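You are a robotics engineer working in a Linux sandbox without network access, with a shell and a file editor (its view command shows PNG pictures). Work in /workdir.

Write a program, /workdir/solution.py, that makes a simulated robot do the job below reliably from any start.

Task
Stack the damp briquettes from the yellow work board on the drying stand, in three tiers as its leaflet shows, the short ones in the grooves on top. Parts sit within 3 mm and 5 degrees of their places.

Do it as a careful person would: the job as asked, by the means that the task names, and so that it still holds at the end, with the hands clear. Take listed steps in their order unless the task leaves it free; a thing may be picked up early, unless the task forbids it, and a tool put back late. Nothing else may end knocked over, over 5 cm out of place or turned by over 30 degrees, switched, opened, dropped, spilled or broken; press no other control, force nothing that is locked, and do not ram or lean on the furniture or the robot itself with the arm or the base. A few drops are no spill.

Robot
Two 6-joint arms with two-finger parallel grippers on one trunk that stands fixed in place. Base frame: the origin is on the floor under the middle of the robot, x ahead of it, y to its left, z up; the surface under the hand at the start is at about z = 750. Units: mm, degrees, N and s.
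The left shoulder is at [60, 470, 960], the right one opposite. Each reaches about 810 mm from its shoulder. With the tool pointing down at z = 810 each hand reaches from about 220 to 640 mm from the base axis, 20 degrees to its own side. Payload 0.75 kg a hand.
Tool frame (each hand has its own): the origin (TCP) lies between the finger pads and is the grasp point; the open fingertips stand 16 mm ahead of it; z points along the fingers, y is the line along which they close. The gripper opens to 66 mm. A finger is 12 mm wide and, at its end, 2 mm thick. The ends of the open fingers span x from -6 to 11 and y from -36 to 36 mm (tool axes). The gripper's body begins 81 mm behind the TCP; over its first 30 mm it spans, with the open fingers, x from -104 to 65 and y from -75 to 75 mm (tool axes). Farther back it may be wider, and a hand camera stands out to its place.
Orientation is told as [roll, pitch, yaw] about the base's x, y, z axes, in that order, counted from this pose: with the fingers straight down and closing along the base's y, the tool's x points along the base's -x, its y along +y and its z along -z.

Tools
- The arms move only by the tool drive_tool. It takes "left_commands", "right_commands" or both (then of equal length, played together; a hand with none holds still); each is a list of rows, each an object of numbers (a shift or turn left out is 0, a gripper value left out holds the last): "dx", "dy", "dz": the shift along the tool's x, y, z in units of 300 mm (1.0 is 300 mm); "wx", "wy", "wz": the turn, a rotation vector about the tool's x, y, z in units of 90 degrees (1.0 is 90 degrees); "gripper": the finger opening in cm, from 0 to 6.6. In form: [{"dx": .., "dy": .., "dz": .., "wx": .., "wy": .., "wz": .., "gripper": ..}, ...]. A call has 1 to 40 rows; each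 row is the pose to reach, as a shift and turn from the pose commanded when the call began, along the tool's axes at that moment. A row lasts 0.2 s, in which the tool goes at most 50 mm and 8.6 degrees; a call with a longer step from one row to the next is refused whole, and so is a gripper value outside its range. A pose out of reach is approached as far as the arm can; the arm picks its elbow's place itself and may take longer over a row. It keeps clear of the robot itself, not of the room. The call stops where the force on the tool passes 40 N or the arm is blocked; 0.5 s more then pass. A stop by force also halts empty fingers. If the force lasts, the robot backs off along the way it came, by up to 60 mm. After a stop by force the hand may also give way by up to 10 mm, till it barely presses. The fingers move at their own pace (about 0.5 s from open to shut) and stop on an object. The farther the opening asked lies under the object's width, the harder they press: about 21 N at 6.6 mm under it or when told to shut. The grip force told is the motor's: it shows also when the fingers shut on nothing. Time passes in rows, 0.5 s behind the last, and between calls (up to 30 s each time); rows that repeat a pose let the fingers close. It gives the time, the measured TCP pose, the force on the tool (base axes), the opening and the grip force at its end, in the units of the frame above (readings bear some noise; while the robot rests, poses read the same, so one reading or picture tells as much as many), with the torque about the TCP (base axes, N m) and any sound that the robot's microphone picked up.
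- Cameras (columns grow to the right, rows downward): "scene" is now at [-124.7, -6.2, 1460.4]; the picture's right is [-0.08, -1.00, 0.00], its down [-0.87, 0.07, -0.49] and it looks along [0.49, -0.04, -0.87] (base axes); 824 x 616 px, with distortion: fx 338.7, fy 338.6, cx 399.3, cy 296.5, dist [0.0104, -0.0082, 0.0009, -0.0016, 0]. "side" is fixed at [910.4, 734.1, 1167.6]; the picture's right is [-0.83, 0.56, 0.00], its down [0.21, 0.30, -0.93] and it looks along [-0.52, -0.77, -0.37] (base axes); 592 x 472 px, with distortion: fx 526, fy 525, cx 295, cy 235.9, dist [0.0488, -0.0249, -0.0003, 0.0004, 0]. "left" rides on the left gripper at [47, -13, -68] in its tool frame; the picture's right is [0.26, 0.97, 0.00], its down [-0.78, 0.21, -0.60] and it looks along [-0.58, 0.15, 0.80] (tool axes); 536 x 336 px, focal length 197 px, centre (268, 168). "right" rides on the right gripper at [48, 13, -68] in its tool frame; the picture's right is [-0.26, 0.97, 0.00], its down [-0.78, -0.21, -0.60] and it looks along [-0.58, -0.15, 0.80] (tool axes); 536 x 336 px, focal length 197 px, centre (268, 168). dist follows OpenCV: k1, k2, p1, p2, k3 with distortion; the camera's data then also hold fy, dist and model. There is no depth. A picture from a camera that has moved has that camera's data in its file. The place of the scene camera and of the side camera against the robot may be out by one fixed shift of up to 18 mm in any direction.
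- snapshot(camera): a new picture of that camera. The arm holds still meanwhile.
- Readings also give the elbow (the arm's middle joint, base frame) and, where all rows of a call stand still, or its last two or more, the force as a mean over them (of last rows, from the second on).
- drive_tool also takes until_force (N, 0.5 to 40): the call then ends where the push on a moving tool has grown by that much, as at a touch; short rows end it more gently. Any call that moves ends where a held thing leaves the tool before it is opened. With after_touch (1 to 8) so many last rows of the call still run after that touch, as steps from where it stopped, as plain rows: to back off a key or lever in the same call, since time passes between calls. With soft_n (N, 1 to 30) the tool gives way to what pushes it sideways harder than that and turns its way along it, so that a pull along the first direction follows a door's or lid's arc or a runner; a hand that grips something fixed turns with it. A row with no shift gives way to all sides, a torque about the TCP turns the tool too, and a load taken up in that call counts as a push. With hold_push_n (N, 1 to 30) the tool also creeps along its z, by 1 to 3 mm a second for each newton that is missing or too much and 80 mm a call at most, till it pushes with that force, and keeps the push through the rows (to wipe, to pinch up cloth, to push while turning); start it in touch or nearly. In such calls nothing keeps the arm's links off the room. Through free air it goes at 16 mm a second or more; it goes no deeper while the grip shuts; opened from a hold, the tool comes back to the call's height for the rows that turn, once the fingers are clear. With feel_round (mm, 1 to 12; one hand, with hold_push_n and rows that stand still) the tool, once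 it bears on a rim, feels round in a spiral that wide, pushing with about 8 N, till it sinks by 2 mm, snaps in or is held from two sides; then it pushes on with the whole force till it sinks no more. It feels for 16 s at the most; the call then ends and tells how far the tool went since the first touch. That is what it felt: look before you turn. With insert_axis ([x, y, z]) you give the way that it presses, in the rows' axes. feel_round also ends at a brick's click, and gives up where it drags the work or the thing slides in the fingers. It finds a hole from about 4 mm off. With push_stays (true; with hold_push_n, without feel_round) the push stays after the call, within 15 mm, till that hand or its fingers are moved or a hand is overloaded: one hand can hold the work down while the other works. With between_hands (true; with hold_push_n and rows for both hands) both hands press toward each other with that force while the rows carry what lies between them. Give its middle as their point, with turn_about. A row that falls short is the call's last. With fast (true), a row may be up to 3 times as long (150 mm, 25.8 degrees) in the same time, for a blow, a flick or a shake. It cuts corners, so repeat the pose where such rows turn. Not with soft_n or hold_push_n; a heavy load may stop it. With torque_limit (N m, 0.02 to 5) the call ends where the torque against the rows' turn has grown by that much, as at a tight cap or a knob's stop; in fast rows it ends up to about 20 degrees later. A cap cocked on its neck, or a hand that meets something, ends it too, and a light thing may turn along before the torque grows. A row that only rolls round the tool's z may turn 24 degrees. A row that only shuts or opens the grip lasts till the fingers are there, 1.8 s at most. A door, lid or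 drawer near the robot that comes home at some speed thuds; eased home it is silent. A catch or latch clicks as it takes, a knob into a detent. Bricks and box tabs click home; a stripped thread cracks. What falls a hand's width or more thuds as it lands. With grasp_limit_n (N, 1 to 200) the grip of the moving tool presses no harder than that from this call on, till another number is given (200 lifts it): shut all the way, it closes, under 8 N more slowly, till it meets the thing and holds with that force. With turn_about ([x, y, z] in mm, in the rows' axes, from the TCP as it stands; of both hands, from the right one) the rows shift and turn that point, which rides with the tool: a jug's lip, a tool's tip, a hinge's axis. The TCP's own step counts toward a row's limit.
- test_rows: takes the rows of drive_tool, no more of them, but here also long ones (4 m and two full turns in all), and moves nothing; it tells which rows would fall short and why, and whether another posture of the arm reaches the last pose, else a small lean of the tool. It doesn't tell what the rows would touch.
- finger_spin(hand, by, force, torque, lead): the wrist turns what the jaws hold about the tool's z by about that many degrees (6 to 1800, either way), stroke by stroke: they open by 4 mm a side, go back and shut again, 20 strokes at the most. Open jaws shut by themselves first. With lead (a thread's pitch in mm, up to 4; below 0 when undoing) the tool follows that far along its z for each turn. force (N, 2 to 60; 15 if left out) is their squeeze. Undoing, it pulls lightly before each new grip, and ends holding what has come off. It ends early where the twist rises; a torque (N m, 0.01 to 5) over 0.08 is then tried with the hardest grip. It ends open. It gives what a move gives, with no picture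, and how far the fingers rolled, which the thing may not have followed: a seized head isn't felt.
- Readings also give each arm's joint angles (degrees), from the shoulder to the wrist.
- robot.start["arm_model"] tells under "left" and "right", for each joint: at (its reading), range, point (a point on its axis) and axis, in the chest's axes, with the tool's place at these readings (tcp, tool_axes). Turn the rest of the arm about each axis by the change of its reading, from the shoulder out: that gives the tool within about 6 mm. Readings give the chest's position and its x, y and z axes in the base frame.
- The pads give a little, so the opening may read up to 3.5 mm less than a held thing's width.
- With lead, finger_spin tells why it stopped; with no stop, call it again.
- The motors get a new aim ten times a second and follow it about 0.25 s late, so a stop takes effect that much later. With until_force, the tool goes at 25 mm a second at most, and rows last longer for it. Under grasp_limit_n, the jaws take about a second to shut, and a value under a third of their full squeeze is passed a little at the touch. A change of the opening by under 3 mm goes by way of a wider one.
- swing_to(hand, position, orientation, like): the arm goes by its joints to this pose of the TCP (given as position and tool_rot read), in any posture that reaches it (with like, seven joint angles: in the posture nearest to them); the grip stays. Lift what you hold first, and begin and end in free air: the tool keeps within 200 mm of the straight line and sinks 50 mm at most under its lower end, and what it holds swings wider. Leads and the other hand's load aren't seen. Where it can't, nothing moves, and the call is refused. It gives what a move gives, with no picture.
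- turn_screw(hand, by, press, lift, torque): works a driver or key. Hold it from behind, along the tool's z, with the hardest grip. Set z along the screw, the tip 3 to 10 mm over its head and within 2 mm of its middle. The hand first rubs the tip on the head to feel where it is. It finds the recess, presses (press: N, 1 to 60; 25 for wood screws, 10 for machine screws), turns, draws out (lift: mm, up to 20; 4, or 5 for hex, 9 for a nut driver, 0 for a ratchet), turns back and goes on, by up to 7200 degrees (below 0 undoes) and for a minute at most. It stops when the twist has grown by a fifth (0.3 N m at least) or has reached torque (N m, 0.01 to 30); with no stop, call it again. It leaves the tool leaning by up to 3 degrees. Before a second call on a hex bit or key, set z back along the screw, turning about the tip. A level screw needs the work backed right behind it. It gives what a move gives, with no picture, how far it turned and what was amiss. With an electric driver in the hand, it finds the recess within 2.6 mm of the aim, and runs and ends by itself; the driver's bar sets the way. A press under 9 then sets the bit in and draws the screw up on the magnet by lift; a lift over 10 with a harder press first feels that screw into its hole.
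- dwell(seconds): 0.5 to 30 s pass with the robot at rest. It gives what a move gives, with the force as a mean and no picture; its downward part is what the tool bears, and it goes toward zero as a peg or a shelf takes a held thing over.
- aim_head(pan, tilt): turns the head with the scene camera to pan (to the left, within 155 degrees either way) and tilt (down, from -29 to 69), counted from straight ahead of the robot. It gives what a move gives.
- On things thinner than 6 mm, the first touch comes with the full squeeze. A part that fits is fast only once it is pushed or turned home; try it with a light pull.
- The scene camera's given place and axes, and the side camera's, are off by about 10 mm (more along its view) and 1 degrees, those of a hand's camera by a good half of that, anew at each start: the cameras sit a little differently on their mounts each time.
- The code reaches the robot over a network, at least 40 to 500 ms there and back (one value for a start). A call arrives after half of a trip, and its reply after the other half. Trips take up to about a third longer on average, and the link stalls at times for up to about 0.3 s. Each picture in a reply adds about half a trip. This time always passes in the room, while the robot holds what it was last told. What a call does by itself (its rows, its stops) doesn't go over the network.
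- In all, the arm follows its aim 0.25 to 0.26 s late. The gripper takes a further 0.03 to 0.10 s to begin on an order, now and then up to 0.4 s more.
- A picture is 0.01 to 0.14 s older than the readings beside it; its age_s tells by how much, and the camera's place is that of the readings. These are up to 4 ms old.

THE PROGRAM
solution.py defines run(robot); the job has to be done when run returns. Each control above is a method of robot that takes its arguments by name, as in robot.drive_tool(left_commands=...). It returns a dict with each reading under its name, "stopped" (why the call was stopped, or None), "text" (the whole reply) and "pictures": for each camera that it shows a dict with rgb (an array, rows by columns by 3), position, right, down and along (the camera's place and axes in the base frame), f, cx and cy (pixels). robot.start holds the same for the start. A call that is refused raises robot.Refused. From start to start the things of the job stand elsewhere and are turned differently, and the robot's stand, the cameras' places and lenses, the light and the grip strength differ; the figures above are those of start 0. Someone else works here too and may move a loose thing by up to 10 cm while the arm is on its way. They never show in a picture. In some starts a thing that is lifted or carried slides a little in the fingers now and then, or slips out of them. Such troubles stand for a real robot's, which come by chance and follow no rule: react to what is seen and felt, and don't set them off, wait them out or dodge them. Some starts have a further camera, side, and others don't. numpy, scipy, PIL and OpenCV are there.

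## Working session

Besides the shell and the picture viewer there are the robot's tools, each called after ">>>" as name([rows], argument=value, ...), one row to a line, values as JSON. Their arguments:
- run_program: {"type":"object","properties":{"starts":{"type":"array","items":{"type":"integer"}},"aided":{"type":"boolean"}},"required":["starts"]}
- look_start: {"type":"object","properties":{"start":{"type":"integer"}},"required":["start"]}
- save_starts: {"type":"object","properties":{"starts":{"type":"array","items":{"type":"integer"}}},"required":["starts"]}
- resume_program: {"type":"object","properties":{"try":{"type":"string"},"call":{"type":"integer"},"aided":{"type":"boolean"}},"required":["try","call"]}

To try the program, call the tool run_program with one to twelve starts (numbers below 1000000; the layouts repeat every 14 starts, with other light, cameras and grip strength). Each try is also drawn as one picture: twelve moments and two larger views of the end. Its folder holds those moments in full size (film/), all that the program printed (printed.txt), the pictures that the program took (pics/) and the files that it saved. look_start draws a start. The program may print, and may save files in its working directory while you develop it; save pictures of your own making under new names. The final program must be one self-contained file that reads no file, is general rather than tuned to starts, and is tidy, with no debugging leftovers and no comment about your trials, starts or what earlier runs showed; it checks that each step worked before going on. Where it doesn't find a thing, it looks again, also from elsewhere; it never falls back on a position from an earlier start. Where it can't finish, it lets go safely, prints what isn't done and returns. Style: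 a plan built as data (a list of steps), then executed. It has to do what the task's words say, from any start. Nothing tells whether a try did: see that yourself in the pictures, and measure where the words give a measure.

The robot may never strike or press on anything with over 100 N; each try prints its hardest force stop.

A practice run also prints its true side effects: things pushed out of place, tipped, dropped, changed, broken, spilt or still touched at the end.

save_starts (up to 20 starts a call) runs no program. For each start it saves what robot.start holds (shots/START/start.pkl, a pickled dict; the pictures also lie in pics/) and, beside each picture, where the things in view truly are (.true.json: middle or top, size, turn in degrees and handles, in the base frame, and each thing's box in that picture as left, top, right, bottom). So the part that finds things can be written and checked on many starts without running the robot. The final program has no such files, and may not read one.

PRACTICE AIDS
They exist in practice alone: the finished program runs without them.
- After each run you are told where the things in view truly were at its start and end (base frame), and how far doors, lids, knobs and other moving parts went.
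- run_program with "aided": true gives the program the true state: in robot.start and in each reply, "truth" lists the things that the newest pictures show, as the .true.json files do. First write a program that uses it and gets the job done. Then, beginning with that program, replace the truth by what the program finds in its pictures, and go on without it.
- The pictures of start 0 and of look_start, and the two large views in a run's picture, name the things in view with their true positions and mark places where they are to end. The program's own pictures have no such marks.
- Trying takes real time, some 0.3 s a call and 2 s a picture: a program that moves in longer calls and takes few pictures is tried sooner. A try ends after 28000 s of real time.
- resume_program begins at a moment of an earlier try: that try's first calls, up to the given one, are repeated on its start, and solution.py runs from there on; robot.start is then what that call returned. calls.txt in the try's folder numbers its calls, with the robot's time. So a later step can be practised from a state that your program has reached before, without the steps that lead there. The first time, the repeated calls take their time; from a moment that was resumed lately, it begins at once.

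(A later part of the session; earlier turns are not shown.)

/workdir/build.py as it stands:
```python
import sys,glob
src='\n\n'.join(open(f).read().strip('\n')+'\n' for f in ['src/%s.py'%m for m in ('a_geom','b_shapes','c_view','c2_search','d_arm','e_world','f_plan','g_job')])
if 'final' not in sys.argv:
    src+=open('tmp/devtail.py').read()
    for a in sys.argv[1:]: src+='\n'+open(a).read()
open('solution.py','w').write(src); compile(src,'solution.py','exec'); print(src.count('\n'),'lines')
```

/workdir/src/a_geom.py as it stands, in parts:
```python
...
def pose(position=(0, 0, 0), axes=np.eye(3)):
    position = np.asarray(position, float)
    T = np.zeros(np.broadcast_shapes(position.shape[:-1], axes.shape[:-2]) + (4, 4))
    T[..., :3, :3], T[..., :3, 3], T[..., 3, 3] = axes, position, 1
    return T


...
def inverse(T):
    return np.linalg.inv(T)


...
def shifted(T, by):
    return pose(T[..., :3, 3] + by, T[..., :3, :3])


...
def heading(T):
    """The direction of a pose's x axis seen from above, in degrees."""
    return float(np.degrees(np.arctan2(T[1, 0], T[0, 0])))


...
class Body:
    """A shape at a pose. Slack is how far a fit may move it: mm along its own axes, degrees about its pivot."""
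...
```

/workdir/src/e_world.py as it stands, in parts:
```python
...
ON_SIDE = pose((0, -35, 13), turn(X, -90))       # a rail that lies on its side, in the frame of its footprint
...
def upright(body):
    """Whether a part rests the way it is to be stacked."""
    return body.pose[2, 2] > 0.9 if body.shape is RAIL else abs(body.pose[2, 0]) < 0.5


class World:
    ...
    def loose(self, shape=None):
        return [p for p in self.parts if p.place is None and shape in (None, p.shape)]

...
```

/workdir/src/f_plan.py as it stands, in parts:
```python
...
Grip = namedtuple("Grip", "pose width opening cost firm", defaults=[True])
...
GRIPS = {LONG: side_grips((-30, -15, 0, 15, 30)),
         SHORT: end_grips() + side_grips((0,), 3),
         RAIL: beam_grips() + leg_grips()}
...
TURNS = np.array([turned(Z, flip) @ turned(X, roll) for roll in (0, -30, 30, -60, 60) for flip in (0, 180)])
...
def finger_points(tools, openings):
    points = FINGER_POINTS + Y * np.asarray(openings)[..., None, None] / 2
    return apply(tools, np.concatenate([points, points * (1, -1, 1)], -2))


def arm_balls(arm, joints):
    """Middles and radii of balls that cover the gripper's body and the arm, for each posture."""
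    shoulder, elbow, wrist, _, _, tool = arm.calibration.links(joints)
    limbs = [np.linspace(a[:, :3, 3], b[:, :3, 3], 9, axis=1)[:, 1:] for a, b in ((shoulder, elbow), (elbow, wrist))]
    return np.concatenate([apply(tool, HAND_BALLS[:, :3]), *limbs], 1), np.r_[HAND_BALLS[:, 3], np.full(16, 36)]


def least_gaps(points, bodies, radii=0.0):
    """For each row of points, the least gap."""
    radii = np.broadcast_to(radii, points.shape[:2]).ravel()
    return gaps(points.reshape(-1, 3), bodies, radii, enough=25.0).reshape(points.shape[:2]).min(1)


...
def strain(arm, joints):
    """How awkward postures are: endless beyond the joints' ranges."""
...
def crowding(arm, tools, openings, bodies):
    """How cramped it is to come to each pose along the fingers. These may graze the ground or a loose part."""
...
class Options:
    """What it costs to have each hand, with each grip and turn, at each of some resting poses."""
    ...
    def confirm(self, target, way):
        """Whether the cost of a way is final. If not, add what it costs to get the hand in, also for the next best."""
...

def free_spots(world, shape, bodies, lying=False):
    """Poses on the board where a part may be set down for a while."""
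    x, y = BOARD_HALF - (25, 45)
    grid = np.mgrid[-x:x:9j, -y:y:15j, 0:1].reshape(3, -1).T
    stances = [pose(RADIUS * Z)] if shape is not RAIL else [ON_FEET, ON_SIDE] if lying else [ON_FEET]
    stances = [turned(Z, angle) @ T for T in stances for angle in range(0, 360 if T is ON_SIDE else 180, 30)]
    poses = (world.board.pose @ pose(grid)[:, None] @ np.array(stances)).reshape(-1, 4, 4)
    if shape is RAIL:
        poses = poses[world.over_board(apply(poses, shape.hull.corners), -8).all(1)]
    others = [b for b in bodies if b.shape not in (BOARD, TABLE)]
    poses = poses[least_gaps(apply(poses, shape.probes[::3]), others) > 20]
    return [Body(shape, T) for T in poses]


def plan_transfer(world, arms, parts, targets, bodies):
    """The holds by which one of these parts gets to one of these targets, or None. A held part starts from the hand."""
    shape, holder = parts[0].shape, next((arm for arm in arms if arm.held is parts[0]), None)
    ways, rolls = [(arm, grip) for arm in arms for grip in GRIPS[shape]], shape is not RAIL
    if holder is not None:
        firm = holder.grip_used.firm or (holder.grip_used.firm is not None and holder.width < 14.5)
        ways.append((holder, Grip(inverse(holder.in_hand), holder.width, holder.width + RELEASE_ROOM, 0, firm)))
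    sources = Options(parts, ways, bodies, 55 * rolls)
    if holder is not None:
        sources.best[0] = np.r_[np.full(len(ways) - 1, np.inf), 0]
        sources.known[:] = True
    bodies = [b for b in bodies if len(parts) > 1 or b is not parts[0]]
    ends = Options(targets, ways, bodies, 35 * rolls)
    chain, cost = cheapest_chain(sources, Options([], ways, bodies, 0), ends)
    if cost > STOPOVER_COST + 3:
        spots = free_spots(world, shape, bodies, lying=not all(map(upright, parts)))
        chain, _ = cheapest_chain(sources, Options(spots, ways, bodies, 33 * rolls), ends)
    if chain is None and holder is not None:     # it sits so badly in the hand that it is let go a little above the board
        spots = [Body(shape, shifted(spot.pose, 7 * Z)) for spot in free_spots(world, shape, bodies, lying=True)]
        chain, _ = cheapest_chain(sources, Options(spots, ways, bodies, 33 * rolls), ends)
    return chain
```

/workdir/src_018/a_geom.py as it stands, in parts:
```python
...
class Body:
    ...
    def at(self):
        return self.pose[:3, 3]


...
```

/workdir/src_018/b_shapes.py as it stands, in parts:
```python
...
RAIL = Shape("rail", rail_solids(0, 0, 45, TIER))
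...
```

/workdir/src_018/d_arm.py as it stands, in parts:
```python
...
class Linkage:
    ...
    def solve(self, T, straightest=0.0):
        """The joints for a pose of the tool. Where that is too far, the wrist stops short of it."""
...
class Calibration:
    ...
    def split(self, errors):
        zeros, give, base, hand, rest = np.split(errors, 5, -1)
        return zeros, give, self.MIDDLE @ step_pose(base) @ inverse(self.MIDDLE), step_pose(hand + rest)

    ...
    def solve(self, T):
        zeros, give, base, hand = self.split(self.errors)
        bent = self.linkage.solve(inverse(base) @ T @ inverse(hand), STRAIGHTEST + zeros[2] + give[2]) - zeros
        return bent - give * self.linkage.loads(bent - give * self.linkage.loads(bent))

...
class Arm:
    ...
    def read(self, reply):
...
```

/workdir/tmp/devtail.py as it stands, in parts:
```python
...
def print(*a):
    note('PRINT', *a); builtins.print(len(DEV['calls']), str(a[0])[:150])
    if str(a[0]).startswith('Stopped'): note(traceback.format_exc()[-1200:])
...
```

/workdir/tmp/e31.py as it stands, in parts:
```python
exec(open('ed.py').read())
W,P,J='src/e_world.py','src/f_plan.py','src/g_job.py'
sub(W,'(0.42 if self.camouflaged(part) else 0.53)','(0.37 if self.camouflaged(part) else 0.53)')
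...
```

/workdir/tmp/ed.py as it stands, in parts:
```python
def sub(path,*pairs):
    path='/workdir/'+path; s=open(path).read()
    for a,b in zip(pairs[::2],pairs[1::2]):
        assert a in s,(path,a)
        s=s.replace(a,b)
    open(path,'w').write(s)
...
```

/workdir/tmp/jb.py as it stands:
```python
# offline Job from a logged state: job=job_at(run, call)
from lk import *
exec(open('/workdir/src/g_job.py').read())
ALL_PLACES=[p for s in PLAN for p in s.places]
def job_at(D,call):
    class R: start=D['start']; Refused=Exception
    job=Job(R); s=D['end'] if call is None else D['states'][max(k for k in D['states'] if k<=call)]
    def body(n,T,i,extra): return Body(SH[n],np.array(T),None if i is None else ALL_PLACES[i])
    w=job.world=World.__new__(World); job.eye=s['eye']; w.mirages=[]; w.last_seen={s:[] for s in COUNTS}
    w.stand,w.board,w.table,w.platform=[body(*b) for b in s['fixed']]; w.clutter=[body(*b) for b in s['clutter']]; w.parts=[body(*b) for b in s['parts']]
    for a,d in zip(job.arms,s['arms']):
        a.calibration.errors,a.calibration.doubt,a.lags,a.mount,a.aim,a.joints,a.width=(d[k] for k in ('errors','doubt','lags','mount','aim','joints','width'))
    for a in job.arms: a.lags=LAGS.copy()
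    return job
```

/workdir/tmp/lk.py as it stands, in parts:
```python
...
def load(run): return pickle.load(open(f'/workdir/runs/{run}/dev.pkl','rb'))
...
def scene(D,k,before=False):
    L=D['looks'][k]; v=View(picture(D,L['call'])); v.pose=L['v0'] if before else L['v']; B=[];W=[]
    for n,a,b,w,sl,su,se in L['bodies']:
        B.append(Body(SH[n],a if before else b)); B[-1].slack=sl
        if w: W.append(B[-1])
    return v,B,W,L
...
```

```bash
cd /workdir/tmp && cat > t24.py <<'E'
from jb import *
D=load('019_start158'); job=job_at(D,308); w=job.world; arm=job.arms[0]; rail=w.loose(RAIL)[0]
for k in (231,):
    v,B,W,L=scene(D,k); held=[B[i] for i in L['riders'] if B[i].shape is RAIL][0]
    nxt=[j for j in range(k+1,min(k+30,len(D["looks"]))) if D['looks'][j]['call']==L['call']]
    best=max((D['looks'][j] for j in nxt),key=lambda l:max((2*b[5]-1)*b[6] for b in l['bodies'] if b[3]))
    T=[b[2] for b in best['bodies'] if b[3]][0]; tool=v.pose@inverse(arm.mount)
    arm.joints=arm.calibration.solve(tool); arm.held=rail; rail.pose=T; arm.in_hand=inverse(tool)@T; arm.width=16.3; arm.grip_used=[g for g in GRIPS[RAIL] if g.width==17.5][0]; job.carried=rail
    print('tool in rail',inverse(arm.in_hand).round(2))
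    bodies=[b for b in w.bodies if b is not rail]
    for up in (0,7,12):
        spots=[Body(RAIL,shifted(s.pose,up*Z)) for s in free_spots(w,RAIL,bodies,lying=True)]
        ways=[(arm,Grip(inverse(arm.in_hand),arm.width,arm.width+8,0,False))]
        o=Options(spots,ways,bodies,0)
        ok=np.flatnonzero(np.isfinite(o.best[:,0])); print(up,len(spots),'reach',len(ok), 'upright',sum(upright(spots[i]) for i in ok))
        for i in ok:
            while not o.confirm(i,0): pass
        ok=np.flatnonzero(np.isfinite(o.best[:,0])); print('   free',len(ok),[(spots[i].at.round(),round(heading(spots[i].pose)),upright(spots[i]),o.best[i,0].round(1)) for i in ok][:8])
E
OMP_NUM_THREADS=1 timeout 500 python3 t24.py
```

```text
tool in rail [[-0.87  0.06 -0.49 31.33]
 [ 0.48  0.37 -0.79  1.01]
 [ 0.13 -0.93 -0.35 52.9 ]
 [ 0.    0.    0.    1.  ]]
0 107 reach 23 upright 13Traceback (most recent call last):
  File "/workdir/tmp/t24.py", line 17, in <module>
    while not o.confirm(i,0): pass
              ~~~~~~~~~^^^^^
  File "<string>", line 225, in confirm
  File "<string>", line 123, in crowding
ValueError: cannot reshape array of size 0 into shape (0,newaxis)
```

```bash
cd /workdir/tmp && sed -i 's/while not o.confirm(i,0): pass/while np.isfinite(o.best[i,0]) and not o.confirm(i,0): pass/' t24.py && cat >> t24.py <<'E'
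        ways2=[(a,g) for a in job.arms for g in GRIPS[RAIL]]
        o2=Options([spots[i] for i in ok],ways2,bodies,0)
        for j,i in enumerate(ok):
            n=0
            for wy in np.argsort(o2.best[j])[:60]:
                while np.isfinite(o2.best[j,wy]) and not o2.confirm(j,wy): pass
            fin=np.flatnonzero(np.isfinite(o2.best[j])&o2.known[j].any(1))
            print('     regrips',spots[i].at.round(),round(heading(spots[i].pose)),len(fin),sorted({ways2[f][1].width for f in fin}))
E
OMP_NUM_THREADS=1 timeout 500 python3 t24.py
```

```text
tool in rail [[-0.87  0.06 -0.49 31.33]
 [ 0.48  0.37 -0.79  1.01]
 [ 0.13 -0.93 -0.35 52.9 ]
 [ 0.    0.    0.    1.  ]]
0 107 reach 23 upright 13
   free 0 []
7 107 reach 23 upright 13
   free 0 []
12 107 reach 24 upright 14
   free 1 [(array([575., 130., 771.]), 60, np.True_, np.float64(4.1))]
     regrips [575. 130. 771.] 60 15 [17.5]
```

```bash
cd /workdir/tmp && cat > t25.py <<'E'
exec(open('t24.py').read().split("    for up in")[0])
spots=[Body(RAIL,shifted(s.pose,7*Z)) for s in free_spots(w,RAIL,bodies,lying=True)]
print(sum(upright(s) for s in spots),len(spots),[ (p.shape.name[:2],p.at.round()) for p in w.loose()])
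G=inverse(arm.in_hand)
for s in spots:
    if upright(s): continue
    for t in TURNS[:2]:
        T=s.pose@t@G; q=arm.calibration.solve(T); st=strain(arm,q)
        if np.isfinite(st):
            m,r=arm_balls(arm,q[None]); fp=finger_points(T[None],[24])
            print(s.at.round(),round(heading(s.pose)),T[:3,2].round(2),q.round(),'%.1f'%st,[(b.shape.name[:3],least_gaps(m,[b],r)[0].round(),least_gaps(fp,[b])[0].round()) for b in bodies if min(least_gaps(m,[b],r)[0],least_gaps(fp,[b])[0])<5])
E
OMP_NUM_THREADS=1 timeout 500 python3 t25.py
```

```text
tool in rail [[-0.87  0.06 -0.49 31.33]
 [ 0.48  0.37 -0.79  1.01]
 [ 0.13 -0.93 -0.35 52.9 ]
 [ 0.    0.    0.    1.  ]]
58 107 [('ra', array([474., 273., 788.])), ('lo', array([ 640., -173.,  776.])), ('lo', array([ 728., -194.,  767.])), ('lo', array([ 414., -171.,  777.])), ('lo', array([ 471., -171.,  776.])), ('sh', array([ 387., -252.,  776.])), ('sh', array([ 600., -254.,  777.])), ('sh', array([ 494., -253.,  776.]))]
[470. 154. 779.] -60 [-0.06 -0.6  -0.79] [ -16.   55.   76.  -48.   51. -103.] 0.9 [('boa', np.float64(25.0), np.float64(3.0))]
[471. 194. 779.] -60 [-0.06 -0.6  -0.79] [-11.  54.  79. -47.  52. -98.] 0.9 [('boa', np.float64(25.0), np.float64(3.0)), ('bin', np.float64(-20.0), np.float64(25.0))]
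[483. 181. 779.] -30 [ 0.25 -0.55 -0.79] [ -16.   44.   99.  -70.   27. -103.] 1.9 [('boa', np.float64(25.0), np.float64(3.0))]
[483. 222. 779.] -30 [ 0.25 -0.55 -0.79] [-10.  43. 101. -69.  30. -98.] 1.6 [('boa', np.float64(25.0), np.float64(3.0)), ('bin', np.float64(-26.0), np.float64(11.0))]
[573. 171. 779.] 90 [ 0.36  0.49 -0.79] [-47.  75.  35.  38.  79.  36.] 2.1 [('boa', np.float64(25.0), np.float64(3.0)), ('rai', np.float64(-20.0), np.float64(8.0)), ('lon', np.float64(-10.0), np.float64(13.0)), ('lon', np.float64(-13.0), np.float64(9.0)), ('lon', np.float64(-10.0), np.float64(25.0))]
[508. 153. 779.] -60 [-0.06 -0.6  -0.79] [ -15.   61.   64.  -45.   56. -107.] 0.9 [('boa', np.float64(25.0), np.float64(3.0))]
[573. 211. 779.] 90 [ 0.36  0.49 -0.79] [-44.  67.  50.  39.  71.  33.] 0.6 [('boa', np.float64(25.0), np.float64(3.0)), ('rai', np.float64(-20.0), np.float64(2.0)), ('lon', np.float64(-10.0), np.float64(25.0)), ('lon', np.float64(-14.0), np.float64(9.0)), ('lon', np.float64(4.0), np.float64(25.0))]
[503. 212. 779.] -90 [-0.36 -0.49 -0.79] [-12.  78.  29. -33.  88. -95.] 4.4 [('boa', np.float64(25.0), np.float64(3.0)), ('bin', np.float64(-18.0), np.float64(25.0))]
[508. 194. 779.] -60 [-0.06 -0.6  -0.79] [ -11.   59.   67.  -44.   57. -103.] 0.9 [('boa', np.float64(25.0), np.float64(3.0)), ('bin', np.float64(-20.0), np.float64(25.0))]
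[611. 211. 779.] 90 [ 0.36  0.49 -0.79] [-41.  74.  36.  39.  75.  40.] 2.0 [('boa', np.float64(25.0), np.float64(3.0)), ('rai', np.float64(2.0), np.float64(25.0)), ('lon', np.float64(3.0), np.float64(25.0))]
```

```bash
cd /workdir/tmp && cat >> t25.py <<'E'
print()
for s in spots:
    if upright(s): continue
    for t in TURNS[:2]:
        T=s.pose@t@G; q=arm.calibration.solve(T); st=strain(arm,q)
        if np.isfinite(st):
            print(s.at.round(),round(heading(s.pose)),[(b.shape.name[:3],crowding(arm,T[None],[24.3],[b])[0].round(1)) for b in bodies if crowding(arm,T[None],[24.3],[b])[0]>0])
E
OMP_NUM_THREADS=1 timeout 500 python3 t25.py | tail -11
```

```text
[470. 154. 779.] -60 [('boa', np.float64(0.8)), ('bin', np.float64(inf))]
[471. 194. 779.] -60 [('boa', np.float64(0.8)), ('bin', np.float64(inf))]
[483. 181. 779.] -30 [('boa', np.float64(0.8)), ('bin', np.float64(inf))]
[483. 222. 779.] -30 [('boa', np.float64(0.8)), ('bin', np.float64(inf))]
[573. 171. 779.] 90 [('sta', np.float64(0.1)), ('boa', np.float64(0.8)), ('rai', np.float64(inf)), ('rai', np.float64(0.9)), ('rai', np.float64(1.6)), ('lon', np.float64(inf)), ('lon', np.float64(1.8)), ('lon', np.float64(inf)), ('lon', np.float64(inf)), ('lon', np.float64(inf)), ('lon', np.float64(0.2)), ('lon', np.float64(inf))]
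[508. 153. 779.] -60 [('boa', np.float64(0.8)), ('bin', np.float64(inf))]
[573. 211. 779.] 90 [('boa', np.float64(0.8)), ('rai', np.float64(inf)), ('rai', np.float64(0.8)), ('rai', np.float64(1.6)), ('lon', np.float64(inf)), ('lon', np.float64(inf)), ('lon', np.float64(inf)), ('lon', np.float64(inf))]
[503. 212. 779.] -90 [('boa', np.float64(0.8)), ('bin', np.float64(inf))]
[508. 194. 779.] -60 [('boa', np.float64(0.8)), ('bin', np.float64(inf))]
[611. 211. 779.] 90 [('boa', np.float64(0.8)), ('rai', np.float64(inf)), ('lon', np.float64(inf)), ('lon', np.float64(1.3)), ('lon', np.float64(inf))]
```

```bash
cd /workdir && cat > tmp/e32.py <<'E'
exec(open('/workdir/tmp/ed.py').read())
sub('src/f_plan.py',
'def free_spots(world, shape, bodies, lying=False):','def free_spots(world, shape, bodies, lying=False, density=1):',
'grid = np.mgrid[-x:x:9j, -y:y:15j, 0:1].reshape(3, -1).T','grid = np.mgrid[-x:x:8j * density + 1j, -y:y:14j * density + 1j, 0:1].reshape(3, -1).T',
'for angle in range(0, 360 if T is ON_SIDE else 180, 30)]','for angle in range(0, 360 if T is ON_SIDE else 180, 30 // density)]',
'free_spots(world, shape, bodies, lying=True)]','free_spots(world, shape, bodies, True, 2)]')
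E
cat tmp/ed.py; python3 tmp/e32.py && cd tmp && head -12 lk.py | cut -c1-200; OMP_NUM_THREADS=1 timeout 500 python3 t23.py
```

```text
def sub(path,*pairs):
    path='/workdir/'+path; s=open(path).read()
    for a,b in zip(pairs[::2],pairs[1::2]):
        assert a in s,(path,a)
        s=s.replace(a,b)
    open(path,'w').write(s)
def between(path,a,b,new):
    path='/workdir/'+path; s=open(path).read(); i=s.index(a); j=s.index(b,i) if b else len(s)
    open(path,'w').write(s[:i]+new+s[j:])
# usage: lk.py RUN cols fit# fit# ...   (negative: before the fit)
import sys
from sv import *
SH={s.name:s for s in (LONG,SHORT,RAIL,STAND,BOARD,TABLE,LEAFLET,BIN,PLATFORM)}; SH['finger1']=FINGERS[1]; SH['finger-1']=FINGERS[-1]
def load(run): return pickle.load(open(f'/workdir/runs/{run}/dev.pkl','rb'))
def picture(D,call):
    while D['calls'][call-1][0]!='snapshot': call-=1
    p=dict(list(D['calls'][call-1][2]['pictures'].values())[0]); p['rgb']=cv2.imdecode(np.frombuffer(p['rgb'],np.uint8),cv2.IMREAD_COLOR); return p
def scene(D,k,before=False):
    L=D['looks'][k]; v=View(picture(D,L['call'])); v.pose=L['v0'] if before else L['v']; B=[];W=[]
    for n,a,b,w,sl,su,se in L['bodies']:
        B.append(Body(SH[n],a if before else b)); B[-1].slack=sl
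231 [ 0.13 -0.93 -0.35] False 10.2s
    left [474. 273. 788.] hd -21 False 16.3 [-16.  66.  43. -29.  98.  29.]
    left [467. 121. 779.] hd -75 False 16.3 [ -20.   64.   57.  -41.   64. -103.]
    left [467. 121. 779.] hd -75 False 26 [-19.  74.  39. -23. 104. 152.]
    left [464. 252. 766.] hd 135 True 26 [-46.  38. 117.  66.  49.  38.]
    left [464. 252. 766.] hd 135 True 14 [-25.  37.  93.  -8.  35.  31.]
    left [432.  49. 843.] hd -90 True 14 [-44.  50.  53. -11.  65.  54.]
256 [-0.03 -0.99 -0.17] True 11.8s
    left [485. 272. 783.] hd -41 True 11.9 [-51.  70.  92.  97. 101. 119.]
    left [489. 133. 779.] hd -60 False 11.9 [ -25.   59.   61.  -17.   55. -129.]
    left [489. 133. 779.] hd -60 False 26 [-15.  66.  55. -30.  92. 147.]
    left [464. 252. 766.] hd 135 True 26 [-46.  38. 117.  66.  49.  38.]
    left [464. 252. 766.] hd 135 True 14 [-25.  37.  93.  -8.  35.  31.]
    left [432.  49. 843.] hd -90 True 14 [-44.  50.  53. -11.  65.  54.]
287 [-0.03 -0.99 -0.16] True 11.4s
    left [471. 253. 771.] hd -29 True 11.9 [-54.  66.  84.  79.  93. 124.]
    left [489. 133. 779.] hd -60 False 11.9 [ -25.   58.   61.  -17.   54. -129.]
    left [489. 133. 779.] hd -60 False 26 [-15.  66.  55. -30.  92. 147.]
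    left [464. 252. 766.] hd 135 True 26 [-46.  38. 117.  66.  49.  38.]
    left [464. 252. 766.] hd 135 True 14 [-25.  37.  93.  -8.  35.  31.]
    left [432.  49. 843.] hd -90 True 14 [-44.  50.  53. -11.  65.  54.]
```

```bash
cd /workdir && cat tmp/hook_side.py && python3 build.py tmp/hook_side.py
```

```text
def side_view(job, arm):
    S = job.world.stand.pose; side = 1 if arm.name == 'left' else -1
    point = apply(S, (0, 0, 180)) + Y * side * 54; cams = []
    for az in (-12, 0, 12):
        for el in (8, 14, 20, 26, 32):
            d = turn(Z, az) @ np.array([0, -side * np.cos(np.radians(el)), -np.sin(np.radians(el))])
            r = unit(np.cross(d, Z)); A = np.array([r, np.cross(d, r), d]).T
            for dist in (150, 180, 210):
                for roll in range(0, 360, 20):
                    for off in (-30, -20, -10, 0, 10, 20, 30):
                        cams.append((pose(point - d * dist, A) @ turned(Z, roll) @ turned(X, off), el / 8 + abs(az) / 10 + (dist - 150) / 30 + abs(off) / 20))
    tools = np.array([c for c, _ in cams]) @ inverse(arm.mount); joints = arm.calibration.solve(tools)
    cost = strain(arm, joints) + np.array([k for _, k in cams])
    ok = np.isfinite(cost); cost[np.flatnonzero(ok)[clearance(arm, joints[ok], OPEN, job.world.bodies) < 24]] = np.inf
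    if not np.isfinite(cost.min()): raise Trouble('no side view')
    return joints[cost.argmin()]
def HOOK(rec):
    _run(rec); job = DEV['job']; S = job.world.stand.pose
    if job.to_do(): return
    for arm in job.arms:
        try:
            job.go(arm, side_view(job, arm), OPEN); job.look(arm, (10, 5, 4))
            note('SIDE', arm.name, ' ; '.join('%s %.1fd %.0f/%.0f' % (f1((inverse(S) @ p.pose - p.place)[:3, 3]), misfit(p, S @ p.place)[2], 100 * p.support, p.seen) for p in job.world.parts if p.shape is SHORT))
        except Trouble as t: note('SIDE', t)
        try: job.park(arm)
        except Trouble as t: note('SIDE', t)
1944 lines
```

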